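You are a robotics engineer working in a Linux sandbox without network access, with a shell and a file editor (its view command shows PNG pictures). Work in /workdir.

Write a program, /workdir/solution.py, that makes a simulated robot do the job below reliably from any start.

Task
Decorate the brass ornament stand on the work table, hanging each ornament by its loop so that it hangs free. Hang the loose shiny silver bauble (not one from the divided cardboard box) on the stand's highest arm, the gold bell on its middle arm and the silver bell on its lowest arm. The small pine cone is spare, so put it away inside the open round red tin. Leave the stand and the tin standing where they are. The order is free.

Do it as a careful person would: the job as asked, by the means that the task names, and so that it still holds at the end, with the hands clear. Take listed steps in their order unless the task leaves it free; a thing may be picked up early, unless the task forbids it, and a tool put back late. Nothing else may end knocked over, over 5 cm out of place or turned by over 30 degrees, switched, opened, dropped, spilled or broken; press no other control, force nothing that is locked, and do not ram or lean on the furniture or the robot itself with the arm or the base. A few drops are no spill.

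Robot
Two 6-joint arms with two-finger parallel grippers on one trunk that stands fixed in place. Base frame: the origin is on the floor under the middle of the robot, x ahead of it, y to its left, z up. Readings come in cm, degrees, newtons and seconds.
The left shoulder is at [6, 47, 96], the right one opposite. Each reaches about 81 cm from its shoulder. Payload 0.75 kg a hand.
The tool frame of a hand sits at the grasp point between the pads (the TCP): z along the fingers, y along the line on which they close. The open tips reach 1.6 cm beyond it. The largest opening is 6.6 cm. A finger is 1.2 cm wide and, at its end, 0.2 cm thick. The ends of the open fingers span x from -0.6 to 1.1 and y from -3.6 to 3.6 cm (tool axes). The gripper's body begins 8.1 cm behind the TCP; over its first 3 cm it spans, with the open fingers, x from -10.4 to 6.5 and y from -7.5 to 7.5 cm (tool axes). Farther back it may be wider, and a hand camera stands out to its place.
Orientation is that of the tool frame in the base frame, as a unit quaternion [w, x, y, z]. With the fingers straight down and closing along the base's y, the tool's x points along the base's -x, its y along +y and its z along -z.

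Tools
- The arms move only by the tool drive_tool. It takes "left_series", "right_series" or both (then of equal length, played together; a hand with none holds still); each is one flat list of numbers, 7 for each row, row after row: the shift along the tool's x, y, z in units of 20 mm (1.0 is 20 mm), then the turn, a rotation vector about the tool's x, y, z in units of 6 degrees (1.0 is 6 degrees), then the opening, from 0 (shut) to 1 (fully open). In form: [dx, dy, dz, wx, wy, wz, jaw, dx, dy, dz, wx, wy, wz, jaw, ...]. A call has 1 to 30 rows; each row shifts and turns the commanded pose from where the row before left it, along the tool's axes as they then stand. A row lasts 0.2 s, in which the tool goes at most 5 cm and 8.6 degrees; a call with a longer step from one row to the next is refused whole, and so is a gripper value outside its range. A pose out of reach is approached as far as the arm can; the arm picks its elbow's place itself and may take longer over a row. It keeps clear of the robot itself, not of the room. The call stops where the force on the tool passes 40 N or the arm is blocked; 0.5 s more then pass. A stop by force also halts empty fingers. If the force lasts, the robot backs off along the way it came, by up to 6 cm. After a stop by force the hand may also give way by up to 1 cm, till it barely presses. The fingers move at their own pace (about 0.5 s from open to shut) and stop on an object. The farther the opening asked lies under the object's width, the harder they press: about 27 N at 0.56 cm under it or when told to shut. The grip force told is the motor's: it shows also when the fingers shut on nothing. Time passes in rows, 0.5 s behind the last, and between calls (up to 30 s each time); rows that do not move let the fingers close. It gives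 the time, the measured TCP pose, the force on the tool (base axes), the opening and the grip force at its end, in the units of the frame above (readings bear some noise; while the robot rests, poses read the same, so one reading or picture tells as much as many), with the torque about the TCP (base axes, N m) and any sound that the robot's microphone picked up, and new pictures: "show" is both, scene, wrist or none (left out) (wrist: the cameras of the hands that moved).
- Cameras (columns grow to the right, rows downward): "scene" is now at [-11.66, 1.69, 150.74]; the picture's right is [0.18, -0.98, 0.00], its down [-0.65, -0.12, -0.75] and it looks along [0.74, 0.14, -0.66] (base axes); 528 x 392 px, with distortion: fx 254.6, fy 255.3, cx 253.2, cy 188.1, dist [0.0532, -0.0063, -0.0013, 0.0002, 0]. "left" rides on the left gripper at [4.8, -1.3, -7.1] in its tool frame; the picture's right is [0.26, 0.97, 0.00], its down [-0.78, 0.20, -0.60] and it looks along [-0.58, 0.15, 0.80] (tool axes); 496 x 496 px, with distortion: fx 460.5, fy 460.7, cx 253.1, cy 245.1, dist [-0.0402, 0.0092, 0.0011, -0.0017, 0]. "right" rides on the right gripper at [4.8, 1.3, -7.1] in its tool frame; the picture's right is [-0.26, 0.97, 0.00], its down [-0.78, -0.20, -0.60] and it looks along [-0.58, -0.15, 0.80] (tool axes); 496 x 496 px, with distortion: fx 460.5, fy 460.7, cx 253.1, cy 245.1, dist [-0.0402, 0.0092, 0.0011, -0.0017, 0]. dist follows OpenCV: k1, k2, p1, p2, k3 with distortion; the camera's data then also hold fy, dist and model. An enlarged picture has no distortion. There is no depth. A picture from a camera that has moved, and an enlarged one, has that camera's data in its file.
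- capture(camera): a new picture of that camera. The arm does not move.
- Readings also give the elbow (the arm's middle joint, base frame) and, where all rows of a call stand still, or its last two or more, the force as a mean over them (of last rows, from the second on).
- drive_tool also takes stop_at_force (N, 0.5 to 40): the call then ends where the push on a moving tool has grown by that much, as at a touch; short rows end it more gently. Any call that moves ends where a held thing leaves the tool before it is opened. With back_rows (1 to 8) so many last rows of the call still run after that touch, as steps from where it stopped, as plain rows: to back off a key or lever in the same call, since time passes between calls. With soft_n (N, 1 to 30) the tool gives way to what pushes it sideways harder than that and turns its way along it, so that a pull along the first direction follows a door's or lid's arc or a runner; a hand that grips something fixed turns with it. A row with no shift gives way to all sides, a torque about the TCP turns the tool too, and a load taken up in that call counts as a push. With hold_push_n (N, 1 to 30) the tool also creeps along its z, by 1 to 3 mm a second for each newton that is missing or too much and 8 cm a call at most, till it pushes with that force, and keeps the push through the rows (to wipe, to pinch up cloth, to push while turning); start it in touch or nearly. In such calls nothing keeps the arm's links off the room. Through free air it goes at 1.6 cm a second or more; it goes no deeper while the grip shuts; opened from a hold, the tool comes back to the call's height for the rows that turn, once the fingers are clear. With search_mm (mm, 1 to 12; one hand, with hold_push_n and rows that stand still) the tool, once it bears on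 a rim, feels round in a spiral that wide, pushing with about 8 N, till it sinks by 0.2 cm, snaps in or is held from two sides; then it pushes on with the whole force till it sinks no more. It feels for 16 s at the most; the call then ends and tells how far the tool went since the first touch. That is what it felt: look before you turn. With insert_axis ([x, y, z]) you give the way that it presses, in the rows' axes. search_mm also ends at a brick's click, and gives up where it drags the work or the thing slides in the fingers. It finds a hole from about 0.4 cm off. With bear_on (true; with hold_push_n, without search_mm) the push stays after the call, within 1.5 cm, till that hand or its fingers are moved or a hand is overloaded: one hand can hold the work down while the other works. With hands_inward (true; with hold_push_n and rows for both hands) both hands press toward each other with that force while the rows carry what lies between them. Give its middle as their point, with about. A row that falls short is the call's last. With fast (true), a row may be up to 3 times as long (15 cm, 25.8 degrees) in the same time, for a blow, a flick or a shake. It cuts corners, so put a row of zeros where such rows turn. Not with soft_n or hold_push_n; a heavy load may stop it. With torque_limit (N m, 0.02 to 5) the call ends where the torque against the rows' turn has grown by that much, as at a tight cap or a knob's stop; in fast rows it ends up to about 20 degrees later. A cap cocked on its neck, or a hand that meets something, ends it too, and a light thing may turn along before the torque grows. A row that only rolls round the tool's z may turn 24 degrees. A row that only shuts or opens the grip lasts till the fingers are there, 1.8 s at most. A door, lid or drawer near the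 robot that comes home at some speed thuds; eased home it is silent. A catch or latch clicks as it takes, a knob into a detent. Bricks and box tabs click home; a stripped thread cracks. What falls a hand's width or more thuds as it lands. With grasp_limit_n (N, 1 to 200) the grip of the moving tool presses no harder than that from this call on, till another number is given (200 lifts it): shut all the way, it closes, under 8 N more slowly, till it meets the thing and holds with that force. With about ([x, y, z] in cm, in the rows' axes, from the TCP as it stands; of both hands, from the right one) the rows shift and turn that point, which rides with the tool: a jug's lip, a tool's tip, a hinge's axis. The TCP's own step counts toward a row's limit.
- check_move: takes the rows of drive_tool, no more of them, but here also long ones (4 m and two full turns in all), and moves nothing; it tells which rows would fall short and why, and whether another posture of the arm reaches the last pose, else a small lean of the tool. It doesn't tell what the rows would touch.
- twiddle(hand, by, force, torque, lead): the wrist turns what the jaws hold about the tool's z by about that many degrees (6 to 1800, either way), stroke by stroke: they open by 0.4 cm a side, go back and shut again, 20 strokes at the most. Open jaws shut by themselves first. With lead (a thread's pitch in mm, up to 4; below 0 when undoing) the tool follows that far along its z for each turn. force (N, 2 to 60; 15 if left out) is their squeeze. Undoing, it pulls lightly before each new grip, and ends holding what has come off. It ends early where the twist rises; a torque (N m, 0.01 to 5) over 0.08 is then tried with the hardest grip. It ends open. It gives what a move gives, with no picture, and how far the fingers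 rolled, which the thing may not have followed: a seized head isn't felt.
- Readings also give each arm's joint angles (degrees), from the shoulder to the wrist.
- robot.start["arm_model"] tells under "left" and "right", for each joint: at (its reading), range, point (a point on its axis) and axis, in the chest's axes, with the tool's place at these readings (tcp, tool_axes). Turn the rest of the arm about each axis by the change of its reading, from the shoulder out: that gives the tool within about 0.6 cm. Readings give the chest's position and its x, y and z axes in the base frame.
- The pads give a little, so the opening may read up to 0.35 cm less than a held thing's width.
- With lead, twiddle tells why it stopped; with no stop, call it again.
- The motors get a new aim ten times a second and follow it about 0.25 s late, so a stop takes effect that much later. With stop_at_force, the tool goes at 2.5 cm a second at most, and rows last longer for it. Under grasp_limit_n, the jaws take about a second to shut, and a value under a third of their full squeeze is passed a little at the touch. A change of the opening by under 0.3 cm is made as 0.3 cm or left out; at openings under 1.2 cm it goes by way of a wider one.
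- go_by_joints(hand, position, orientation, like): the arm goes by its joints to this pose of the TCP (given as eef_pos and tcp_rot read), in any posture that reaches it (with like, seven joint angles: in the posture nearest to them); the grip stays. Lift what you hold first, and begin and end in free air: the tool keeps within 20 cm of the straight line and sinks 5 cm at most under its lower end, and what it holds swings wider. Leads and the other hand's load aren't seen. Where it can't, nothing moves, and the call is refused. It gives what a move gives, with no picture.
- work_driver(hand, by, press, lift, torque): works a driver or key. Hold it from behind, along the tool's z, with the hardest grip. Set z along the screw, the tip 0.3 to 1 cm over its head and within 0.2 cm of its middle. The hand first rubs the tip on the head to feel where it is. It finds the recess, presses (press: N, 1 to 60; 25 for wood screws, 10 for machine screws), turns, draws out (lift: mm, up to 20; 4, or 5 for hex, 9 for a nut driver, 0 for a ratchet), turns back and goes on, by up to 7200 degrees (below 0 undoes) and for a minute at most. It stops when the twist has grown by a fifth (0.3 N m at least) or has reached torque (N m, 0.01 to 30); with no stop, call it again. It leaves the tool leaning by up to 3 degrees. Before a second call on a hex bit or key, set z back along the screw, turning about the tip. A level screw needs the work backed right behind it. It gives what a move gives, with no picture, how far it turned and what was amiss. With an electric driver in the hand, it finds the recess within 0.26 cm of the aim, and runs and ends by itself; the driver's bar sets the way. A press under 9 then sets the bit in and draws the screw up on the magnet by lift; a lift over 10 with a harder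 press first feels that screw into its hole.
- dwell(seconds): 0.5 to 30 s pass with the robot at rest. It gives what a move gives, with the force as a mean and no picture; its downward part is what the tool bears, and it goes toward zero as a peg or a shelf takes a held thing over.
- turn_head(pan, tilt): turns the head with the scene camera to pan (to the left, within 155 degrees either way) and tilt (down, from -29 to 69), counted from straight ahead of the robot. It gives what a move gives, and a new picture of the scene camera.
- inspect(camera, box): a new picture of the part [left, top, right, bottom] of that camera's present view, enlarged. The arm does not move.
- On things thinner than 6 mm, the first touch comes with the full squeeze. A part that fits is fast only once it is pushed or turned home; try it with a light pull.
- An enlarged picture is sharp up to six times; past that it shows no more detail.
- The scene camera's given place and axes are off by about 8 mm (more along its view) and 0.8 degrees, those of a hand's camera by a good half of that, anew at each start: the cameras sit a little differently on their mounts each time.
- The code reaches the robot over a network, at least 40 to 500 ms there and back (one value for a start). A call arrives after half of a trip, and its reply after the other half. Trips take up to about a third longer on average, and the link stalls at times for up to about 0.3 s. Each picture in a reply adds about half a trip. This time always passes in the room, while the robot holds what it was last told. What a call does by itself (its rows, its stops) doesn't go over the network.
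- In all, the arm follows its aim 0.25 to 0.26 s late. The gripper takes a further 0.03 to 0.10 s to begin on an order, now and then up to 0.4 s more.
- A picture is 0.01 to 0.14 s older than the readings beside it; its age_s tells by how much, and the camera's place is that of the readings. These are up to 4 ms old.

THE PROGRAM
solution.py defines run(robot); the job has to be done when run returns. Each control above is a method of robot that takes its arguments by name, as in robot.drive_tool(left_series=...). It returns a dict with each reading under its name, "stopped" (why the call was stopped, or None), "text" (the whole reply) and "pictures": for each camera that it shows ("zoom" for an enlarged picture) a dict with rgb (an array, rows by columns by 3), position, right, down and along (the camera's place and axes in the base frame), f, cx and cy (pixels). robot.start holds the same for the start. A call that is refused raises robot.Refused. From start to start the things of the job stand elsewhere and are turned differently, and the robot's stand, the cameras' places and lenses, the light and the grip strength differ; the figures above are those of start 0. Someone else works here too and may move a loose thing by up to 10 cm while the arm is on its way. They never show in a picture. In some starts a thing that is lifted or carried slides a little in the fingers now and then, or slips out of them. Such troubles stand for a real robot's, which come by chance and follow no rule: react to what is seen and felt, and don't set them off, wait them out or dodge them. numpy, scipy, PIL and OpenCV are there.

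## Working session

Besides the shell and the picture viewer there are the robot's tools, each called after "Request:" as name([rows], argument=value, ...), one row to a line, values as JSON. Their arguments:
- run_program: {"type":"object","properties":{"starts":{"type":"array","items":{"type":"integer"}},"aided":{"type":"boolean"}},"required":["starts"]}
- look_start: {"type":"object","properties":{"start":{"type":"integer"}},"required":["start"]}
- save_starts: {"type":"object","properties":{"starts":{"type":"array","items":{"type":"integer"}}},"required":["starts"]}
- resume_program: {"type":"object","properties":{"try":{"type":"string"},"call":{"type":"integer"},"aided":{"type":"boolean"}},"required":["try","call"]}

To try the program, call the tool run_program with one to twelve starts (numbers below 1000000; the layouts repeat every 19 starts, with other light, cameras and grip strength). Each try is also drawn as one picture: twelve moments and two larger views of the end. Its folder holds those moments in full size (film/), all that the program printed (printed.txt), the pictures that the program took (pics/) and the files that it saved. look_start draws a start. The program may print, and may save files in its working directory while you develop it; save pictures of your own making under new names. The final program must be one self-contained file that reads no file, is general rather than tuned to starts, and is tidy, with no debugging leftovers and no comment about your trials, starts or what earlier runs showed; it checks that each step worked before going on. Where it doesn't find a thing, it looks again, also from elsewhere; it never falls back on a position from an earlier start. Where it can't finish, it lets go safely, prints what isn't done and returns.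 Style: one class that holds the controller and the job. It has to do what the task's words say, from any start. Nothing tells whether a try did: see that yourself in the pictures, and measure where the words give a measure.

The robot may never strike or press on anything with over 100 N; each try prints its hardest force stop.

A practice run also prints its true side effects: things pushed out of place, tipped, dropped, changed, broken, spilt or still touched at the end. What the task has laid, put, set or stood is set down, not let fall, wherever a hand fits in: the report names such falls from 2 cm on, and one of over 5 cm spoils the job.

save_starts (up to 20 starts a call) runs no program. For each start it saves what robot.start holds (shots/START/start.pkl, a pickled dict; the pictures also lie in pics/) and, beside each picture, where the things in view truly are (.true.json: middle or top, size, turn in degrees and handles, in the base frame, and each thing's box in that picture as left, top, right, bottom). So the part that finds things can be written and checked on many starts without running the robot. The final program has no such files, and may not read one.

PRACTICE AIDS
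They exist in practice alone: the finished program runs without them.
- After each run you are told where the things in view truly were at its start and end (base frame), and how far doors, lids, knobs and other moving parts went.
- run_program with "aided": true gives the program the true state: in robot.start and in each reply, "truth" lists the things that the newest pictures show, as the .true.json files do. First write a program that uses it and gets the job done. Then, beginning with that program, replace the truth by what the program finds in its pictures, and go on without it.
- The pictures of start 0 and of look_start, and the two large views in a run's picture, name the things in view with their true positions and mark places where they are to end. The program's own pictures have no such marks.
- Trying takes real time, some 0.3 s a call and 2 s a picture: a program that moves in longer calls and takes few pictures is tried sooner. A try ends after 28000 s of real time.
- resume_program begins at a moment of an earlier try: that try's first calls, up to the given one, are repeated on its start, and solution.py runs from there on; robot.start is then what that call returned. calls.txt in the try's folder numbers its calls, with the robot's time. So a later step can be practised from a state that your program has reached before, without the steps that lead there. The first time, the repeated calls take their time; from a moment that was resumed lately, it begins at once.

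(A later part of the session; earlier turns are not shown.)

```bash
cd /workdir && cat src/p4_vis.py
```

```text
# ---------------------------------------------------------------- pictures

OPPONENT = np.array([[1 / 3, 0.7, -0.4], [1 / 3, 0, 0.8], [1 / 3, -0.7, -0.4]], np.float32)
CONTRAST, CELL, SLACK = 0.03, 8, 0.15


def make_view(picture):
    """A picture as a pinhole view, whose pose has the axes right, down and along."""
    rgb = np.ascontiguousarray(picture['rgb'], np.uint8)
    f, cx, cy = picture['f'], picture['cx'], picture['cy']
    if 'dist' in picture:
        lens, ideal = (np.array([[f, 0, cx], [0, fy, cy], [0, 0, 1]]) for fy in (picture['fy'], f))
        maps = cv2.initUndistortRectifyMap(lens, np.array(picture['dist'], float), None, ideal, rgb.shape[1::-1],
                                           cv2.CV_32FC1)
        rgb = cv2.remap(rgb, *maps, cv2.INTER_CUBIC, borderMode=cv2.BORDER_REPLICATE)
    pose = from_axes(picture['position'], picture['right'], picture['down'], picture['along'])
    return Data(rgb=rgb, pose=frame(place_of(pose), spin_of(pose)), f=f, centre=np.array([cx, cy]), boxes=None)


def project(view, points):
    local = apply(inv(view.pose), points)
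    return view.centre + view.f * local[..., :2] / np.maximum(local[..., 2:], 1.0)


def ray(view, pixel):
    return unit(view.pose[:3, :3] @ np.r_[pixel - view.centre, view.f])


def in_sight(view, points):
    pixels = project(view, points)
    inside = ((pixels > 3) & (pixels < np.array(view.rgb.shape[1::-1]) - 4)).all(-1)
    return inside if view.boxes is None else inside & ~hidden(place_of(view.pose), points, view.boxes)


def patch(view, middle, radius, density):
    """The part of a view round a place, turned to face it and scaled to `density` pixels a cm there."""
    eye = place_of(view.pose)
    along = unit(middle - eye)
    right = unit(np.cross(view.pose[:3, 1], along))
    pose = from_axes(eye, right, np.cross(along, right), along)
    f, half = density * norm(middle - eye), int(radius * density)
    source = np.array([[view.f, 0, view.centre[0]], [0, view.f, view.centre[1]], [0, 0, 1]])
    warp = source @ (inv(view.pose) @ pose)[:3, :3] @ inv([[f, 0, half], [0, f, half], [0, 0, 1]])
    image = view.rgb.astype(np.float32)
    if view.f > f:
        image = cv2.GaussianBlur(image, (0, 0), 0.4 * view.f / f)
    size, back = (2 * half + 1,) * 2, cv2.WARP_INVERSE_MAP
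    rgb = cv2.warpPerspective(image, warp, size, flags=cv2.INTER_LINEAR | back, borderMode=cv2.BORDER_REPLICATE)
    clear = cv2.warpPerspective(np.ones(image.shape[:2], np.uint8), warp, size, flags=cv2.INTER_NEAREST | back)
    return Data(rgb=rgb, tones=cv2.GaussianBlur(np.log(rgb + 25) @ OPPONENT, (0, 0), 0.7), pose=pose, f=f, whole=view,
                centre=np.array([half, half], float), clear=cv2.erode(clear, np.ones((5, 5), np.uint8)), maps=None,
                lines=None)


def sample(image, pixels):
    flat = np.asarray(pixels, np.float32).reshape(len(pixels), -1, 2)
    values = cv2.remap(image, flat, None, cv2.INTER_LINEAR, borderMode=cv2.BORDER_REPLICATE)
    return values.reshape(pixels.shape[:-1] + image.shape[2:])


# ---------------------------------------------------------------- outlines

def beside_ball(shape, points, eye):
    """Whether points, from the middle of a shape's ball, show clear of it: on a mirror, any wire seems to fit."""
    sight = unit(points - eye)
    return not shape.ball or norm(points - sight * (points * sight).sum(-1, keepdims=True), axis=-1) > shape.ball + 0.25


def outline(shape, eye):
    """Points, tangents and rod radii (0 at a plain edge) of what an eye sees of a shape, in the shape's frame."""
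    bearing, distance = np.arctan2(eye[1], eye[0]), np.hypot(eye[0], eye[1]) + 1e-6
    profile, sides = shape.profile, np.diff(shape.profile, axis=0)
    normals = unit(sides[:, ::-1] * [1, -1])
    facing = normals[:, 0] * profile[:-1, 0] - normals[:, 1] * (eye[2] - profile[:-1, 1])
    limits = np.arccos(np.clip(facing / (np.maximum(normals[:, 0], 1e-6) * distance), -1, 1))
    points, tangents = [], []
    for start, side, limit in zip(profile, sides, limits):
        count = round(norm(side) / shape.pitch)
        if 0 < limit < np.pi and count and start[0] + side[0] / 2 > 0.1:
            along = start + np.outer((np.arange(count) + 0.5) / count, side)
            for angle in (bearing - limit, bearing + limit):
                plane = np.array([[np.cos(angle), np.sin(angle), 0], Z])
                points.append(along @ plane)
                tangents.append(np.tile(unit(side) @ plane, (count, 1)))
    for index, (radius, height) in enumerate(profile[1:-1], 1):
        low, high = sorted(limits[index - 1:index + 1])
        low = 0 if index in shape.creases else low
        convex = sides[index - 1, 0] * sides[index, 1] > sides[index - 1, 1] * sides[index, 0]
        count = round((high - low) * radius / shape.pitch) if convex else 0
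        angle = low + (np.arange(count) + 0.5) / max(count, 1) * (high - low)
        angle = bearing + np.r_[angle, -angle]
        points.append(np.column_stack([radius * np.cos(angle), radius * np.sin(angle), height + 0 * angle]))
        tangents.append(np.column_stack([-np.sin(angle), np.cos(angle), 0 * angle]))
    if shape.ball:
        towards, sine = unit(eye), min(shape.ball / norm(eye), 0.95)
        across = unit(np.cross(towards, [0.31, 0.52, 0.79]))
        rim = circle(72) @ [across, np.cross(towards, across), towards]
        points.append(shape.ball * (sine * towards + np.sqrt(1 - sine ** 2) * rim))
        tangents.append(np.cross(towards, rim))
    points, tangents = np.vstack(points + [shape.wires[0]]), np.vstack(tangents + [shape.wires[1]])
    radii = np.r_[np.zeros(len(points) - len(shape.wires[2])), shape.wires[2]]
    sight = points[:, None] + unit(eye - points)[:, None] * np.linspace(0.4, 8, 20)[:, None]
    wall = np.interp(sight[..., 2], profile[:, 1], profile[:, 0], left=0, right=0)
    inside = (np.hypot(sight[..., 0], sight[..., 1]) < wall - 0.06) | (norm(sight, axis=-1) < (shape.ball or 0) - 0.06)
    seen = ~inside.any(1) & ((radii == 0) | beside_ball(shape, points, eye))
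    return points[seen], tangents[seen], radii[seen]


def drawn(part, shape, pose):
    """The outline in a patch: points, pixels, unit normals, half widths (0 at a plain edge) and what is in sight."""
    eye = place_of(part.pose)
    points, tangents, radii = outline(shape, apply(inv(pose), eye))
    points, ahead = apply(pose, points), apply(pose, points + 0.05 * tangents)
    pixels = project(part, points)
    normals = unit(project(part, ahead) - pixels + 1e-9)[:, ::-1] * [1, -1]
    widths = radii * part.f / np.maximum((points - eye) @ part.pose[:3, 2], 1)
    return points, pixels, normals, widths, in_sight(part.whole, points)


def edge_maps(part):
    """How clearly an edge of each of eight directions passes near each pixel; clutter counts nothing."""
    if part.maps is None:
        dx, dy = (cv2.Sobel(part.tones, cv2.CV_32F, *order, scale=1 / 8) for order in ((1, 0), (0, 1)))
        xx, xy, yy = (cv2.GaussianBlur((a * b).sum(-1), (0, 0), 0.8) for a, b in ((dx, dx), (dx, dy), (dy, dy)))
        total, maps = xx + yy, []
        gain = np.sqrt(total) / (np.sqrt(total) + CONTRAST) * part.clear
        for angle in np.arange(8) * np.pi / 4:
            agreement = ((xx - yy) * np.float32(np.cos(angle)) + 2 * xy * np.float32(np.sin(angle))) / (total + 1e-7)
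            maps.append(cv2.dilate(gain * np.maximum(agreement, 0) ** 2, np.ones((3, 3), np.uint8)))
        mean = np.mean(maps, 0)
        part.maps = [cv2.GaussianBlur(layer - mean, (0, 0), 0.8) for layer in maps]
    return part.maps


def slide(part, shape, pose, reach):
    """Slides an outline over a patch by up to `reach` pixels; gives the best score and its pixel shift."""
    _, pixels, normals, widths, _ = drawn(part, shape, pose)
    thick = widths > 2
    flank = (widths * thick)[:, None] * normals
    pixels, normals = np.vstack([pixels + flank, (pixels - flank)[thick]]), np.vstack([normals, normals[thick]])
    layers = np.round(np.arctan2(normals[:, 1], normals[:, 0]) * 8 / np.pi).astype(int) % 8
    maps, size = edge_maps(part), len(part.tones)
    total = np.zeros((2 * reach + 1,) * 2, np.float32)
    for (x, y), layer in zip(np.round(pixels).astype(int) - reach, layers):
        left, top, right, bottom = max(x, 0), max(y, 0), min(x + len(total), size), min(y + len(total), size)
        if left < right and top < bottom:
            total[top - y:bottom - y, left - x:right - x] += maps[layer][top:bottom, left:right]
    _, score, _, where = cv2.minMaxLoc(total)
    return score / max(len(pixels), 1), np.array(where, float) - reach


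def edge_profiles(part, pixels, normals, widths, offsets):
    """The strength (0 to 1) of the expected edge, rod or wire at offsets along each normal."""
    across = normals[:, None, None]
    along = across[..., ::-1] * [1, -1] * np.array([-1.5, 0, 1.5])[:, None]

    def slope(shift):
        spots = pixels[:, None, None] + across * (offsets + shift[:, None])[:, :, None, None] + along
        return (sample(part.tones, spots + 0.6 * across) - sample(part.tones, spots - 0.6 * across)).mean(2) / 1.2

    half = np.where(widths > 0, np.maximum(widths, 1.2), 0)
    near, far = slope(-half), slope(half)
    pair = np.sqrt(norm(near, axis=-1) * norm(far, axis=-1))
    ridge = np.sqrt(np.maximum(-(near * far).sum(-1), 0))
    strength = np.where(((widths > 0) & (widths < 2))[:, None], ridge, pair)
    return strength / (strength + CONTRAST)


def openness(part, poses):
    """What a loop's match is worth: one that is seen edge on fits any straight line."""
    return np.minimum(0.4 + 2 * np.abs(poses[..., :3, 1] @ part.pose[:3, 2]), 1)


def loop_scores(part, shape, poses):
    """How well the loop lies on thin lines in a patch, for each of many poses."""
    span, across = np.arange(len(part.tones)) - part.centre[0], circle(16)[:8, :2]
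    along = across[:, ::-1] * [1, -1]
    if part.lines is None:
        maps = [edge_profiles(part, part.centre + np.outer(span, tangent), np.tile(normal, (len(span), 1)),
                              np.ones(len(span)), span) for normal, tangent in zip(across, along)]
        maps = [np.clip(2.5 * cv2.dilate(layer, np.ones((1, 3), np.uint8)) - 0.5, 0, 1) for layer in maps]
        part.lines = np.array([layer - cv2.blur(layer, (21, 5)) for layer in maps])
    points, places = shape.wires[0][::2] @ poses[:, :3, :3].swapaxes(1, 2), poses[:, None, :3, 3]
    pixels = project(part, points + places) - part.centre
    clear = beside_ball(shape, points, place_of(part.pose) - places)
    sides = np.roll(pixels, -1, 1) - np.roll(pixels, 1, 1)
    layers = np.round(np.arctan2(sides[..., 0], -sides[..., 1]) * 8 / np.pi).astype(int) % 8
    rows, columns = (np.clip((pixels * axes[layers]).sum(-1) + len(span) / 2, 0, len(span) - 1).astype(int)
                     for axes in (along, across))
    return (clear * part.lines[layers, rows, columns]).mean(1) * openness(part, poses)


def match_edges(part, shape, pose, reach):
    """For each outline point: its pixel distance to the nearest edge, that edge's strength, how the distance
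    changes with the pose, whether it is on a wire (a loop or an arm), and its worth (nothing if out of sight)."""
    points, pixels, normals, widths, visible = drawn(part, shape, pose)
    offsets = np.arange(-2 * reach - 1, 2 * reach + 1.1, 0.5)
    strength = edge_profiles(part, pixels, normals, widths, offsets)
    before, here, after = strength[:, :-2], strength[:, 1:-1], strength[:, 2:]
    peaks = here * ((here >= before) & (here > after))
    best = np.arange(len(points)), np.argmax(peaks * np.exp(-0.5 * (offsets[1:-1] / reach) ** 2), 1)
    bend = np.minimum(before[best] + after[best] - 2 * here[best], -1e-6)
    errors = offsets[1:-1][best[1]] + np.clip(0.25 * (before[best] - after[best]) / bend, -0.25, 0.25)
    local = apply(inv(part.pose), points)
    depth = np.maximum(local[:, 2:], 1)
    slopes = np.hstack([normals, -(normals * local[:, :2]).sum(1, keepdims=True) / depth]) * part.f / depth
    slopes = slopes @ part.pose[:3, :3].T
    rows = np.hstack([slopes, np.cross(points - apply(pose, shape.middle), slopes)])
    wire = (widths > 0) & (widths * depth[:, 0] / part.f < 1.2 * ROD_RADIUS)
    worth = visible * np.where(wire, openness(part, pose) if shape.loop else 1, 1)
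    return errors, peaks[best] * visible, rows, wire, worth


def fit(parts, shape, pose, expected, deviations):
    """Draws a pose onto the edges in one or two patches, held to an expected one by six deviations (shift, turn).
    The second patch may be out of line with the first by a little slack.

    Gives the pose, its covariance, a score, the share of the outline that is in sight, the share of that which lies
    on edges, and that share for the wires alone, in the patch that shows them best."""
    weight, slack = np.diag(np.r_[deviations, [SLACK] * 3] ** -2), np.zeros(3)
    for reach in (6, 4, 3, 2, 1.5, 1.2, 1.2):
        matches = [match_edges(part, shape, frame(index * slack) @ pose, reach) for index, part in enumerate(parts)]
        errors, strength, rows, wire, worth = (np.concatenate(column) for column in zip(*matches))
        second = np.arange(len(rows)) >= len(matches[0][0])
        rows = np.hstack([rows, rows[:, :3] * second[:, None]])
        strayed, step = np.r_[difference(pose, expected, shape.middle), slack], np.zeros(9)
        for _ in range(4):
            weights = strength ** 2 / (1 + ((errors - rows @ step) / (0.45 * reach)) ** 2) ** 2
            normal = rows.T @ (rows * weights[:, None]) + weight
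            step = np.linalg.solve(normal, rows.T @ (weights * errors) - weight @ strayed)
        pose, slack = frame(step[:3]) @ around(apply(pose, shape.middle), step[3:6]) @ pose, slack + step[6:]
    support = worth * np.clip(strength * 2.5 - 0.5, 0, 1) * np.exp(-0.5 * (errors / 0.8) ** 2)
    count = np.sum(~wire) + len(parts) * len(shape.wires[0])
    return Data(pose=pose, covariance=inv(normal)[:6, :6], parts=parts, shape=shape, slack=slack,
                score=(support - (0.2 + 0.15 * wire) * worth).sum() / count - 0.004 * strayed @ weight @ strayed,
                seen=np.mean(worth > 0), share=support.sum() / (worth.sum() + 5),
                wire_share=max(support[own].sum() / (worth[own].sum() + 5) for own in (wire & second, wire & ~second)))


def turn_loop(found, expected, deviations):
    """Tries a fit's loop in the directions that the body's outline does not tell apart; gives the best fit."""
    leans = found.pose @ found.shape.leans
    if expected is None:
        leans = leans[np.abs(leans[:, 2, 2] - found.pose[2, 2]) < 0.15]
    else:
        leans = leans[leans[:, :3, 2] @ found.pose[:3, 2] > np.cos(3 * deviations[5])]
    poses = (leans[:, None] @ about(Z, np.arange(-90, 90, 10) * DEGREE)).reshape(-1, 4, 4)

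    def turns(pose):
        return np.arccos(np.clip(np.einsum('...ij,ij', poses[:, :3, :3], pose[:3, :3]) / 2 - 0.5, -1, 1))

    scores, fits = -0.05 * turns(found.pose), []
    for index, part in enumerate(found.parts):
        scores += loop_scores(part, found.shape, frame(index * found.slack) @ poses)
    for _ in range(2 + len(found.parts)):
        pose = poses[np.argmax(scores)]
        scores[turns(pose) < 15 * DEGREE] = -np.inf
        fits.append(fit(found.parts, found.shape, pose, pose if expected is None else expected, deviations))
    return max(fits + [found], key=lambda each: each.score + 0.02 * (each is found))


def candidates(view, shape, guesses, reach, density, resting):
    """Slides each guess over a view by up to `reach` cm; gives the resulting (score, pose) pairs, best first.

    Resting things keep their height; others swing round the eye, as they would if the camera were turned."""
    eye, middles = place_of(view.pose), apply(guesses, shape.middle)
    part = patch(view, middles.mean(0), shape.size + reach + norm(np.ptp(middles, axis=0)) / 2, density)
    found = []
    for guess, middle in zip(guesses, middles):
        score, shift = slide(part, shape, guess, round(reach * density))
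        line = ray(part, project(part, middle) + shift)
        if resting and line[2] < -0.15:
            found.append((score, frame(eye + line * (middle[2] - eye[2]) / line[2] - middle) @ guess))
        else:
            found.append((score, around(eye, np.cross(unit(middle - eye), line)) @ guess))
    return sorted(found, key=lambda pair: -pair[0])


def locate(views, shape, guesses, reach, density, deviations, expected=None, tries=4):
    """The best fit of a shape near the guesses. With no expected pose, it is taken to rest as they do."""
    starts = [pose for view in views
              for _, pose in candidates(view, shape, guesses, reach, max(density / 2, 4), expected is None)[:tries]]
    fits = []
    for pose in starts + list(guesses if len(guesses) == 1 else ()):
        parts = [patch(view, apply(pose, shape.middle), shape.size + 1.5, density) for view in views]
        fits.append(fit(parts, shape, pose, pose if expected is None else expected, deviations))
    found = max(fits, key=lambda each: each.score)
    unsure = shape.loop and deviations[5] > 5 * DEGREE
    return turn_loop(found, expected, deviations) if unsure and found.share > 0.25 else found


def resting_deviations(pose):
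    """How far a thing may be from a resting pose in which it stands, leans on something or lies."""
    if pose[2, 2] > np.cos(5 * DEGREE):
        return spread([3, 3, 0.25], [1, 1, 30])
    return spread([3, 3, 0.3], [5, 5, 30]) if pose[2, 2] > 0.9 else spread([3, 3, 0.25], 10)


def resting_at(shape, rests, spot):
    """Resting poses, moved so that the shape's middle is above a spot on the table."""
    return frame(spot - apply(rests, shape.middle) * [1, 1, 0]) @ rests


def grounded(shape, pose):
    """The pose, raised or lowered until the shape's body touches the height zero."""
    rims = shape.profile @ [-norm(pose[2, :2]), pose[2, 2]]
    return frame(-(pose[2, 3] + min(rims.min(), -(shape.ball or 0))) * Z) @ pose


def locate_resting(view, shape, spot, reach, density, last=None):
    """The best fit of a shape that rests near a spot in any of its ways. Most likely, it rests as in its last pose,
    or else in its first way."""
    ways = shape.rests if last is None else [grounded(shape, last)[None]] + shape.rests
    fits = [locate([view], shape, resting_at(shape, rests, spot), reach, density, resting_deviations(rests[0]), tries=2)
            for rests in ways]
    return fits[np.argmax([found.score - 0.04 * index for index, found in enumerate(fits)])]


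def blindness(eyes, shape, pose, shun):
    """A cost for eyes that see a shape's loop edge on or against its body, or are near those to be shunned."""
    _, facing, along = np.abs(unit(apply(pose, shape.loop * Z) - eyes) @ pose[:3, :3]).T
    return (8 * np.maximum(0.8 - facing, 0) ** 2 + (40 if shape.ball else 10) * np.maximum(along - 0.6, 0) ** 2
            + sum(6 * np.exp(-((eyes - eye) ** 2).sum(1) / 150) for eye in shun))


def is_clear(found):
    return found.seen > 0.5 and found.share > (0.5 if found.wire_share > 0.5 or not found.shape.loop else 0.6)


def tint(view, shape, pose):
    """By how much a shape's body is brighter, warmer and greener than what lies round it."""
    part = patch(view, apply(pose, shape.middle), shape.size + 3, 6)
    _, pixels, _, widths, _ = drawn(part, shape, pose)
    body = cv2.fillConvexPoly(0 * part.clear, cv2.convexHull(pixels[widths == 0].round().astype(np.int32)), 1)
    inside, outside = (cv2.distanceTransform(mask, cv2.DIST_L2, 3) for mask in (body, 1 - body))
    return np.median(part.tones[inside > 2], 0) - np.median(part.tones[outside > 4], 0)


def has_tint(view, thing, pose):
    colour = tint(view, thing.shape, pose)
    return np.all((thing.tints[0] < colour) & (colour < thing.tints[1]))


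def is_filled(view, tin):
    """Whether something that is not red shows in the opening of the tin."""
    disc = np.vstack([radius * circle(round(12 * radius)) for radius in np.arange(0.5, 4.6, 0.5)])
    points, part = apply(tin, disc + 5.4 * Z), patch(view, apply(tin, TIN.middle), TIN.size + 1, 8)
    return np.mean(in_sight(view, points) & (sample(part.tones, project(part, points))[:, 2] > -0.15)) > 0.08


def search(view, shape, spots, guesses, plausible, ground):
    """The best plausible fit of a resting shape within a cell's reach of the spots that are in sight, or None."""
    density, tried, fits = min(shape.density, 10), [], []
    hits = [hit for spot in spots[in_sight(view, spots + shape.middle / 2)]
            for hit in candidates(view, shape, resting_at(shape, guesses, spot), 0.6 * CELL, min(density, 8), True)[:1]]
    for _, pose in sorted(hits, key=lambda hit: -hit[0])[:30]:
        spot = np.r_[apply(pose, shape.middle)[:2], spots[0, 2]]
        if len(tried) < 4 and all(norm(spot - other) > 3 for other in tried) and plausible(pose):
            tried.append(spot)
            found = locate_resting(view, shape, ground(spot), 2.5, density)
            if is_clear(found) and plausible(found.pose):
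                fits.append(found)
    return max(fits, key=lambda found: found.score, default=None)


def shows_stand(found):
    """Whether a fit of the stand holds. Its foot and pole fit in any turn, so its arms have to fit on their own."""
    return found.seen > 0.15 and found.share > 0.5 and found.wire_share > 0.55


def search_stand(view, spots):
    """The fit of the stand near one of the spots, or None. Its distance and its turn are bettered by turns."""
    found = search(view, STAND, spots, STAND.rests[0][::15], lambda pose: True, lambda spot: spot)
    if not found:
        return None
    depths = frame(np.outer(np.linspace(-2, 2, 6), unit(place_of(found.pose - view.pose))))
    for shifts, turns in [(depths, frame()), (frame(), STAND.rests[0])] * 2:
        other = locate([view], STAND, shifts @ found.pose @ turns, 0.8, STAND.density, spread(2, [1.5, 1.5, 20]),
                       tries=6)
        found = max(found, other, key=lambda each: each.score)
    return found if shows_stand(found) else None
```

```bash
cd /workdir && cat src/p5_job.py src/p6_find.py
```

```text
# ---------------------------------------------------------------- the job

OFFSETS = {'left': slice(0, 6), 'right': slice(6, 12)}
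MOUNTS = {'left': slice(12, 18), 'right': slice(18, 24), 'scene': slice(24, 30)}
STAND_POSE, WOBBLE = slice(30, 34), slice(34, 40)
WORKPLACE, NUDGE = np.array([55.0, 0, 84]), np.array([0.15, 0.15, 0, DEGREE])
HANG_AT, ENTRY_AT, HANG_DEPTH = 7.7, 13.5, LOOP_RADIUS - WIRE_RADIUS - ROD_RADIUS
THREAD_HEIGHT, RELEASE_HEIGHT = 0.4, 0.5 - HANG_DEPTH
APPROACH, NEAR, LIFT, GRIP_FORCE = 6.5, 4.5, 7.0, 14
TRAVEL_PACE, CARRY_PACE, FINE_PACE = 4.0, 3.0, 0.8
MOST_TRIES, DIRECT_COST = 12, 22

# Looks for a missing thing: the hand, the place that it faces, counted from the stand, and its downward slope.
LOOKOUTS = [('left', [0, 10, 14], 30), ('right', [-15, -13, 3], 60), ('right', [0, -12, 5], 50),
            ('left', [14, 14, 5], 50), ('right', [14, -10, 5], 50), ('left', [-15, 13, 3], 60)]


class Decorator:
    """The controller and the job. A step that fails raises RuntimeError, and the thing is tried afresh."""

    def __init__(self, robot):
        self.robot, self.reading = robot, dict(robot.start)
        self.command, self.held = dict.fromkeys(OTHER), dict.fromkeys(OTHER)
        self.jaw, self.in_step = dict.fromkeys(OTHER, FULL_OPENING), dict.fromkeys(OTHER, False)
        self.rising = {hand: np.zeros(6, int) for hand in OTHER}
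        self.extra_lag = {hand: np.zeros((2, 6)) for hand in OTHER}
        self.mount = {hand: inv(self.read_tool(hand)) @ make_view(robot.start['pictures'][hand]).pose for hand in OTHER}
        self.scene = make_view(robot.start['pictures']['scene'])
        joint_deviations = np.radians([1.2, 1.2, 1.5, 3, 3, 3])
        self.covariance = np.diag(np.r_[joint_deviations, joint_deviations, spread(0.45, 0.5), spread(0.45, 0.5),
                                        spread(1.0, 0.8), 0, 0, 1.0, 0, np.zeros(6)] ** 2)
        self.state = np.zeros(40)
        self.state[STAND_POSE] = 0, 0, TABLE_HEIGHT, 0
        self.stand_found, self.homes = False, []
        self.tin, *self.ornaments = self.things = [
            Data(name=name, shape=shape, arm=arm, tints=tints, pose=None, placed=False, done=False, tries=0, grasped=[])
            for name, shape, arm, *tints in THINGS]

    # ------------------------------------------------------------ readings and the calibrated model

    def call(self, control, **arguments):
        try:
            reply = getattr(self.robot, control)(**arguments)
        except self.robot.Refused as refusal:
            raise RuntimeError(f'{control} was refused: {refusal}') from refusal
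        self.reading.update(reply)
        return reply

    def read_tool(self, hand):
        quaternion = np.roll(self.reading[f'{hand}_tcp_rot'], -1)
        return frame(self.reading[f'{hand}_eef_pos'], Rotation.from_quat(quaternion).as_rotvec())

    def joints(self, hand):
        return solve(hand, self.read_tool(hand))

    def opening(self, hand):
        return self.reading[f'{hand}_gripper_width']

    def true_joints(self, hand, joints=None):
        return (self.joints(hand) if joints is None else joints) + self.state[OFFSETS[hand]]

    def tool(self, hand, joints=None):
        return links(hand, self.true_joints(hand, joints))[2]

    def joints_for(self, hand, tool):
        return solve(hand, tool) - self.state[OFFSETS[hand]]

    def stand(self, state=None):
        x, y, z, yaw = (self.state if state is None else state)[STAND_POSE]
        return frame([x, y, z], yaw * Z)

    def table(self):
        return place_of(self.stand())[2]

    def ground(self, places):
        """The spots below places, on the table or on the foot of the stand."""
        foot = np.interp(norm(places[..., :2] - place_of(self.stand())[:2], axis=-1), (1.6, 6, 9), (1.8, 1, 0))
        return places * [1, 1, 0] + np.multiply.outer(self.table() + foot, Z)

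    def spot_under(self, shape, pose):
        return self.ground(apply(pose, shape.middle))

    def clutter(self, without=None):
        """Spheres for the stand and for the things that are known to rest or hang somewhere."""
        things = [thing for thing in self.things if thing.pose is not None and thing is not without]
        return np.vstack([carried(self.stand(), STAND.solid)]
                         + [carried(thing.pose, solid_of(thing.shape)) for thing in things])

    def obstacles(self, hand, without=None):
        return np.vstack([TRUNK, arm_balls(OTHER[hand], self.true_joints(OTHER[hand])), self.clutter(without)])

    def load(self, hand):
        """Spheres in the tool frame for what a hand holds."""
        thing = self.held[hand]
        return carried(thing.grip, solid_of(thing.shape)) if thing else ()

    def room(self, hand, joints, opening, spheres, load=()):
        """The clearance of an arm in each posture."""
        flat = self.true_joints(hand, joints).reshape(-1, 6)
        return np.concatenate([clearance(arm_boxes(hand, part, opening, load), spheres, self.table())
                               for part in np.array_split(flat, len(flat) // 200 + 1)]).reshape(joints.shape[:-1])

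    # ------------------------------------------------------------ moving

    def jump(self, hand, joints):
        """Goes to a posture by an absolute order, after which the commanded pose is known exactly."""
        tool = links(hand, joints)[2]
        self.command[hand] = None
        reply = self.call('go_by_joints', hand=hand, position=place_of(tool).tolist(),
                          orientation=np.roll(Rotation.from_matrix(tool[:3, :3]).as_quat(), 1).tolist(),
                          like=np.insert(np.degrees(joints), 2, 0).tolist())
        if reply['stopped']:
            raise RuntimeError(f"the {hand} arm stopped: {reply['stopped']}")
        self.command[hand], self.in_step[hand] = joints, True

    def legs(self, hand, path):
        """The lengths of a path's legs in cm, turns counted as the rows' limits weigh them."""
        tools = links(hand, path)[2]
        steps = inv(tools[..., :-1, :, :]) @ tools[..., 1:, :, :]
        turns = np.arccos(np.clip(np.trace(steps, axis1=-2, axis2=-1) / 2 - 1, -1, 1))
        return np.max([norm(place_of(steps), axis=-1), 32 * turns, 25 * np.abs(np.diff(path, axis=-2)).max(-1)], 0)

    def drive(self, hand, commands, **options):
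        """Sends commanded postures as rows, with more between those far apart; gives the reason of a stop, if any."""
        path = np.vstack([self.joints(hand) if self.command[hand] is None else self.command[hand], commands])
        counts = (self.legs(hand, path) / 4.4).astype(int) + 1
        path = np.vstack([path[0]] + [np.linspace(a, b, count + 1)[1:] for a, b, count in zip(path, path[1:], counts)])
        tools = links(hand, path)[2]
        steps = inv(tools[:-1]) @ tools[1:]
        rows = np.column_stack([place_of(steps) / 2, spin_of(steps) / (6 * DEGREE),
                                np.full(len(steps), self.jaw[hand] / FULL_OPENING)])
        for first in range(0, len(rows), 30):
            part = rows[first:first + 30]
            stop = self.call('drive_tool', **{f'{hand}_series': part.ravel().tolist()}, **options)['stopped']
            self.command[hand] = None if stop else path[first + len(part)]
            if stop:
                self.in_step[hand] = False
                return stop
        return None

    def follow(self, hand, path, pace, patience=3):
        """Eases along a path of postures. The command leads each joint by its lag, which is learnt from the result.

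        Friction alone can stop a call by force, so the way is taken up again where the hand is clear of everything."""
        path = np.vstack([self.joints(hand), path])
        legs = self.legs(hand, path)
        time = np.linspace(0, 1, int(1.4 * legs.sum() / pace) + 3)
        aims = resampled(path, legs, time ** 2 * (3 - 2 * time))
        commands = []
        for index, aim in enumerate(aims):
            trend = aims[min(index + 2, len(aims) - 1)] - aims[max(index - 1, 0)]
            self.rising[hand] = np.where(np.abs(trend) > 0.05 * DEGREE, trend > 0, self.rising[hand])
            commands.append(aim - np.choose(self.rising[hand], lag(hand, aim) + self.extra_lag[hand]))
        stop = self.drive(hand, commands + commands[-1:])
        if not stop:
            self.extra_lag[hand][self.rising[hand], range(6)] += 0.6 * (self.joints(hand) - aims[-1])
            self.extra_lag[hand] = np.clip(self.extra_lag[hand], -2.5 * DEGREE, 2.5 * DEGREE)
            return
        room = self.room(hand, self.joints(hand), self.opening(hand), self.obstacles(hand))
        if 'force' not in stop or not patience or room < 0.5:
            raise RuntimeError(f'the {hand} arm stopped: {stop}')
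        self.follow(hand, aims[np.argmin(norm(aims - self.joints(hand), axis=1)):], 0.7 * pace, patience - 1)

    def settle(self, hand, tool, tolerance):
        for _ in range(3):
            if norm(place_of(self.tool(hand)) - place_of(tool)) < tolerance:
                return
            self.follow(hand, self.joints_for(hand, tool), FINE_PACE)

    def glide(self, hand, tool, pace=FINE_PACE):
        """Moves the tool along a straight line."""
        start = self.tool(hand)
        steps = np.outer(np.linspace(0, 1, 13)[1:], difference(tool, start, 0 * Z))
        path = self.joints_for(hand, frame(place_of(start) + steps[:, :3], steps[:, 3:]) @ frame(spin=spin_of(start)))
        if np.any((path < LOWEST - 6 * DEGREE) | (path > HIGHEST + 4 * DEGREE)):
            raise RuntimeError(f'the {hand} arm cannot reach that far')
        self.follow(hand, path, pace)

    def travel(self, hand, goal, margin=3.5):
        """Moves to a posture along a curve that is bent at random until it keeps clear of everything.

        A load goes as straight as it can, so that it stays above the table."""
        start, spheres, thing = self.joints(hand), self.obstacles(hand), self.held[hand]
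        time = np.linspace(0, 1, 44)[:, None]
        direct = straight_way(hand, start, goal, time) if thing else start + time * (goal - start)
        line = place_of(links(hand, direct)[2])
        limits = np.min([EASY, start, goal], 0), np.max([HIGHEST, start, goal], 0)
        weights = np.hstack([3 * time * (1 - time) ** 2, 3 * time ** 2 * (1 - time)])
        random, best = np.random.default_rng(0), Data(bends=np.zeros((2, 6)), cost=np.inf)
        for turn, (scatter, count) in enumerate([(0, 1)] + [(0.5, 30), (0.25, 30), (0.12, 30)] * 5):
            bends = best.bends + scatter * random.normal(size=(count, 2, 6))
            paths = np.clip(direct + weights @ bends, *limits)
            room = self.room(hand, paths, self.opening(hand), spheres, self.load(hand))
            run = np.insert(np.cumsum(self.legs(hand, paths), 1), 0, 0, 1)
            need = np.minimum(np.minimum(room[:, :1] + 0.2 * run, room[:, -1:] + 0.2 * (run[:, -1:] - run)), margin)
            lack = ((need - room) / np.maximum(need, 1)).max(1)
            astray = norm(place_of(links(hand, paths)[2]) - line, axis=-1).mean(1) if thing else 0
            costs = 10 * np.maximum(lack - 0.1, 0) + run[:, -1] / 40 + astray / 8
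            pick = np.argmin(costs)
            if costs[pick] < best.cost:
                best = Data(bends=bends[pick], cost=costs[pick], path=paths[pick], lack=lack[pick])
            if best.lack < 0.15 and turn % 3 == 0:
                break
        if best.lack > 0.5:
            raise RuntimeError(f'the {hand} arm has no free way')
        self.follow(hand, best.path[1:], CARRY_PACE if thing else TRAVEL_PACE)

    def park(self, hand):
        if np.abs(self.joints(hand) - PARKED).max() > 5 * DEGREE:
            self.travel(hand, PARKED)
        if not self.in_step[hand]:
            self.jump(hand, PARKED)

    def set_jaw(self, hand, opening):
        self.jaw[hand] = min(opening, FULL_OPENING)
        resting = self.joints(hand) if self.command[hand] is None else self.command[hand]
        stop = self.drive(hand, [resting] * 6, grasp_limit_n=GRIP_FORCE)
        if stop:
            raise RuntimeError(f'the {hand} hand stopped: {stop}')

    # ------------------------------------------------------------ looking and calibrating

    def camera_pose(self, view, state):
        pose = view.mount @ frame(*np.split(state[MOUNTS[view.camera]], 2)) @ frame(*np.split(state[WOBBLE], 2))
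        if view.camera == 'scene':
            return pose
        return links(view.camera, view.joints + state[OFFSETS[view.camera]])[2] @ pose

    def calibrated(self, view, camera):
        view.camera, view.mount = camera, self.mount.get(camera, view.pose)
        view.joints = self.joints(camera) if camera in OTHER else None
        view.pose = self.camera_pose(view, self.state)
        view.boxes = joined(*(arm_boxes(hand, self.true_joints(hand), self.opening(hand)) for hand in OTHER))
        return view

    def look(self, hand):
        return self.calibrated(make_view(self.call('capture', camera=hand)['pictures'][hand]), hand)

    def zoom(self, middle, width, tiles=1):
        """An enlarged view from the head, `width` cm wide at a place, put together of tiles by tiles pictures."""
        size = np.array(self.scene.rgb.shape[1::-1])
        scale = np.clip(size[0] * tiles * norm(middle - place_of(self.scene.pose)) / (width * self.scene.f), tiles, 6)
        corner = np.clip(project(self.scene, middle) - size * tiles / scale / 2, 0, size * (1 - tiles / scale))
        whole = Data(rgb=np.zeros((size[1] * tiles, size[0] * tiles, 3), np.uint8), pose=self.scene.pose,
                     f=self.scene.f * scale, centre=(self.scene.centre - corner) * scale)
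        for place in grid(range(tiles), range(tiles)).T:
            box = np.r_[corner + place * size / scale - 2, corner + (place + 1) * size / scale + 2]
            box = np.clip(box, 0, np.tile(size, 2)).round().astype(int).tolist()
            tile = make_view(self.call('inspect', camera='scene', box=box)['pictures']['zoom'])
            ratio = whole.f / tile.f
            warp = np.column_stack([ratio * np.eye(2), whole.centre - ratio * tile.centre])
            cv2.warpAffine(tile.rgb, warp, whole.rgb.shape[1::-1], whole.rgb, cv2.INTER_CUBIC, cv2.BORDER_TRANSPARENT)
        return self.calibrated(whole, 'scene')

    def learn(self, view, found, model, wobble):
        """Corrects the calibration and the view by a fitted pose that model(state) should give (an iterated Kalman
        update). `wobble` is the error that this view has on its own. An unlikely fit is turned down."""
        def residual(state):
            expected = view.pose @ inv(self.camera_pose(view, state)) @ model(state)
            return difference(expected, found.pose, found.shape.middle)

        covariance, state = self.covariance.copy(), self.state
        covariance[WOBBLE, WOBBLE] = np.diag(wobble ** 2)
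        noise = 2 * found.covariance + np.diag(spread(0.05, [0.15, 0.15, 0.5]) ** 2)
        for _ in range(3):
            error = residual(state)
            slopes = np.column_stack([residual(state + 1e-5 * step) - error for step in np.eye(len(state))]) / 1e-5
            error = error + slopes @ (self.state - state)
            weight = inv(slopes @ covariance @ slopes.T + noise)
            gain = covariance @ slopes.T @ weight
            state = self.state - gain @ error
        if error @ weight @ error > 45:
            return False
        view.pose = self.camera_pose(view, state)
        self.state, self.covariance = state, covariance - gain @ slopes @ covariance
        self.state[WOBBLE] = self.covariance[WOBBLE] = self.covariance[:, WOBBLE] = 0
        if view.camera in OTHER:
            self.covariance[OFFSETS[view.camera], OFFSETS[view.camera]] += np.eye(6) * (0.05 * DEGREE) ** 2
        return True

    def learn_from_fingers(self, hand, view):
        tool, bare = self.tool(hand), altered(view, boxes=None)
        guesses = frame(np.outer(np.arange(-1.5, 1.6, 0.25), view.pose[:3, 2])) @ tool
        found = locate([bare], make_fingers(self.opening(hand)), guesses, 1.6, 30, spread(0.8, 1.5), tool)
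        return found.share > 0.65 and self.learn(
            bare, found, lambda state: links(hand, view.joints + state[OFFSETS[hand]])[2], spread(0.03, 0.1))

    def learn_from_stand(self, view, roughly=False):
        """Finds the stand in a view, which may be several degrees off while an arm is known but roughly."""
        stand, along = self.stand(), view.pose[:3, 2]
        roll, depth = grid(range(-10, 11, 2), (-1.5, 0, 1.5)) if roughly else grid((-1, 0, 1), (0,))
        guesses = frame(np.outer(depth, along)) @ around(place_of(view.pose), np.outer(roll * DEGREE, along)) @ stand
        reach, deviations = (8, spread(4, 6)) if roughly else (1.5, spread(1.5, 4))
        found = locate([view], STAND, guesses, reach, STAND.density, deviations, stand)
        wobble = spread(0.15, 0.25) if view.camera in OTHER else spread(0.1, 0.1)
        return shows_stand(found) and self.learn(view, found, self.stand, wobble)

    def viewpoints(self, hand, target, distances, slopes, margin, avoid=()):
        """Postures from which a hand's camera faces a target: their joints, eyes and costs."""
        distance, bearing, slope, roll = grid(distances, range(0, 360, 10), slopes, (-50, -25, 0, 25, 50))
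        cameras = (frame(target) @ about(Z, bearing * DEGREE) @ about(Y, (90 + slope) * DEGREE)
                   @ about(Z, (90 + roll) * DEGREE) @ frame(np.outer(-distance, Z)))
        mount = self.mount[hand] @ frame(*np.split(self.state[MOUNTS[hand]], 2))
        kept, joints, costs = self.feasible(hand, [cameras @ inv(mount)], distance / 10, [FULL_OPENING],
                                            np.vstack([self.obstacles(hand), *avoid]), margin, 2.0 * margin)
        if not len(kept):
            raise RuntimeError(f'the {hand} hand has no place to look from')
        return Data(joints=joints[:, 0], eyes=place_of(cameras[kept]), costs=costs)

    def visit(self, hand, options, more_costs, margin=3.5):
        """Goes to the cheapest of the viewpoints, and gives its eye."""
        pick = np.argmin(options.costs + more_costs)
        self.travel(hand, options.joints[pick], margin)
        return options.eyes[pick]

    def calibrate(self, hand):
        """Looks at the stand from unlike postures until three views have been of use."""
        visited, useful = [], 0
        for _ in range(8):
            options = self.viewpoints(hand, apply(self.stand(), 19 * Z), (38, 44), range(0, 71, 10), 5)
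            costs = sum(5 * np.exp(-((options.joints - joints) ** 2).sum(1) / 1.5) for joints in visited)
            self.visit(hand, options, costs + 0.3 * norm(options.joints - self.joints(hand), axis=1), margin=8)
            visited.append(self.joints(hand))
            view = self.look(hand)
            self.learn_from_fingers(hand, view)
            if self.learn_from_stand(self.calibrated(view, hand), roughly=True):
                useful += 1
            else:
                self.track_stand(self.zoom(WORKPLACE, 100, 2))
            if useful == 3:
                return self.park(hand)
        raise RuntimeError(f'the {hand} hand does not see the stand')

    # ------------------------------------------------------------ finding things

    def cells(self):
        """Spots at the table's height that cover what the arms can reach."""
        spots = grid(range(24, 90, CELL), range(-48, 49, CELL), [self.table()]).T
        return spots[np.min([norm(spots - shoulder(hand), axis=1) for hand in OTHER], 0) < 84]

    def track_stand(self, view):
        """Makes sure of the stand in a view from the head, and searches for it if it is not where it was."""
        if self.stand_found and self.learn_from_stand(view):
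            return True
        found = search_stand(view, self.cells())
        if not found:
            return False
        before = self.stand()
        self.state[STAND_POSE] = *place_of(found.pose)[:2], self.table(), np.arctan2(found.pose[1, 0], found.pose[0, 0])
        self.covariance[STAND_POSE, STAND_POSE] += np.diag([25, 25, 0, 0.1])
        self.learn(view, found, self.stand, spread(0.1, 0.1))
        self.stand_found = True
        for thing in self.ornaments:
            if thing.arm and thing.placed and thing.pose is not None:
                thing.pose = self.stand() @ inv(before) @ thing.pose
        return True

    def find_stand(self):
        """Turns the head until it sees the stand, and gives that view."""
        for pan, tilt in (0, 45), (0, 38), (20, 45), (-20, 45):
            self.scene = make_view(self.call('turn_head', pan=pan, tilt=tilt)['pictures']['scene'])
            view = self.zoom(apply(about(Z, pan * DEGREE), WORKPLACE), 100, 2)
            if self.track_stand(view):
                return view
        raise RuntimeError('the stand is not found')

    def crossing(self, thing, pose):
        """Where along its arm the rod's line passes the plane of the loop, and how far from the loop's middle."""
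        loop = inv(self.stand() @ ARMS[thing.arm]) @ pose @ frame(thing.shape.loop * Z)
        along = place_of(loop) @ loop[:3, 1] / (loop[0, 1] + 1e-9)
        return along, norm(along * X - place_of(loop))

    def screens(self, thing):
        """Boxes for the stand and for the other things that hang on it."""
        hung = [cubes(carried(other.pose, other.shape.solid)) for other in self.ornaments
                if other.arm and other.placed and other is not thing]
        return joined(altered(STAND.boxes, frames=self.stand() @ STAND.boxes.frames), *hung)

    def screened(self, view, thing):
        return altered(view, boxes=joined(view.boxes, self.screens(thing)))

    def find_hanging(self, view, thing):
        """The fit of an ornament that hangs free from its arm, or None."""
        arm, (along, yaw) = self.stand() @ ARMS[thing.arm], grid((5, 6.5, 8, 9.5), range(40, 141, 20))
        guesses = arm @ frame(np.outer(along, X) - (HANG_DEPTH + thing.shape.loop) * Z) @ about(Z, yaw * DEGREE)
        found = locate([view], thing.shape, guesses, 0.8, 12, spread([1, 1, 0.3], [5, 5, 25]))
        along, aside, _ = apply(inv(arm) @ found.pose, thing.shape.loop * Z)
        hangs = 3 < along < ROD_TIP[0] + 0.5 and abs(aside) < 2 and found.pose[2, 2] > 0.95
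        return found if hangs and found.share > 0.55 and found.seen > 0.55 else None

    def confirm(self, view, thing):
        """Whether a view shows a thing where it was left, or the cone in the tin; notes its pose and if it is done."""
        shape, found = thing.shape, None
        if thing.placed and thing.arm:
            found = self.find_hanging(view, thing)
        elif thing.pose is not None and not thing.placed:
            found = locate_resting(view, shape, self.spot_under(shape, thing.pose), 2.5, min(shape.density, 10),
                                   thing.pose)
            found = found if is_clear(found) and has_tint(view, thing, found.pose) else None
        if not found and shape is CONE and self.tin.pose is not None and is_filled(view, self.tin.pose):
            found, thing.placed = self.tin, True
        if found:
            thing.pose, thing.done = found.pose, thing.placed
        return bool(found)

    def seek(self, view, thing, others, least):
        """Whether a thing is found on the table, away from the others, with at least a share of its outline."""
        shape, best = thing.shape, None
        taken = [apply(other.pose, other.shape.middle) for other in others]

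        def plausible(pose):
            apart = all(norm(apply(pose, shape.middle) - middle) > 3.5 for middle in taken)
            return apart and has_tint(view, thing, pose)

        for guesses in [shape.rests[0]] + [rests[::3] for rests in shape.rests[1:]]:
            found = search(view, shape, self.cells(), guesses, plausible, self.ground)
            if found and (not best or found.score > best.score):
                best = found
            if best and best.share > 0.62:
                break
        if not best or best.share < least:
            return False
        thing.pose, thing.placed, thing.done = best.pose, False, False
        return True

    def examine(self, view, things, last=False):
        """Notes where the things are in a view, and gives those that it does not show. All are first sought where they
        were, so that none is mistaken for another. Only as a last resort do doubtful fits count, and are hung things
        sought that the view hides."""
        views = {thing.name: self.screened(view, thing) for thing in things}
        missing = [thing for thing in things if not self.confirm(views[thing.name], thing)]
        for thing in sorted(missing, key=lambda each: each.shape is CONE):
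            others = [other for other in self.things if other.pose is not None and other not in missing]
            marks = apply(thing.pose, solid_of(thing.shape)[:, :3]) if thing.placed and not last else None
            if marks is None or in_sight(views[thing.name], marks).mean() > 0.7:
                if self.seek(views[thing.name], thing, others, 0.5 if last else 0.6):
                    missing.remove(thing)
        return missing

    def survey(self, things):
        """Looks for things from the head and then, for those that are still missing, from the hands."""
        views = [self.zoom(WORKPLACE, 100, 2)]
        self.covariance[STAND_POSE, STAND_POSE] += np.diag(NUDGE ** 2)
        self.track_stand(views[0])
        missing = self.examine(views[0], things)
        for hand, target, slope in LOOKOUTS:
            if missing:
                options = self.viewpoints(hand, place_of(self.stand()) + target, (34, 40), slope + np.r_[-10, 0, 10], 4)
                self.visit(hand, options, 3 * norm(options.joints - PARKED, axis=1))
                views.append(self.look(hand))
                self.learn_from_stand(views[-1])
                missing = self.examine(views[-1], missing)
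                self.park(hand)
        for view in reversed(views):
            missing = self.examine(view, missing, last=True)
        for thing in missing:
            thing.tries += MOST_TRIES // 2 + 1
            thing.done = False
            if not thing.placed:
                thing.pose = None
```

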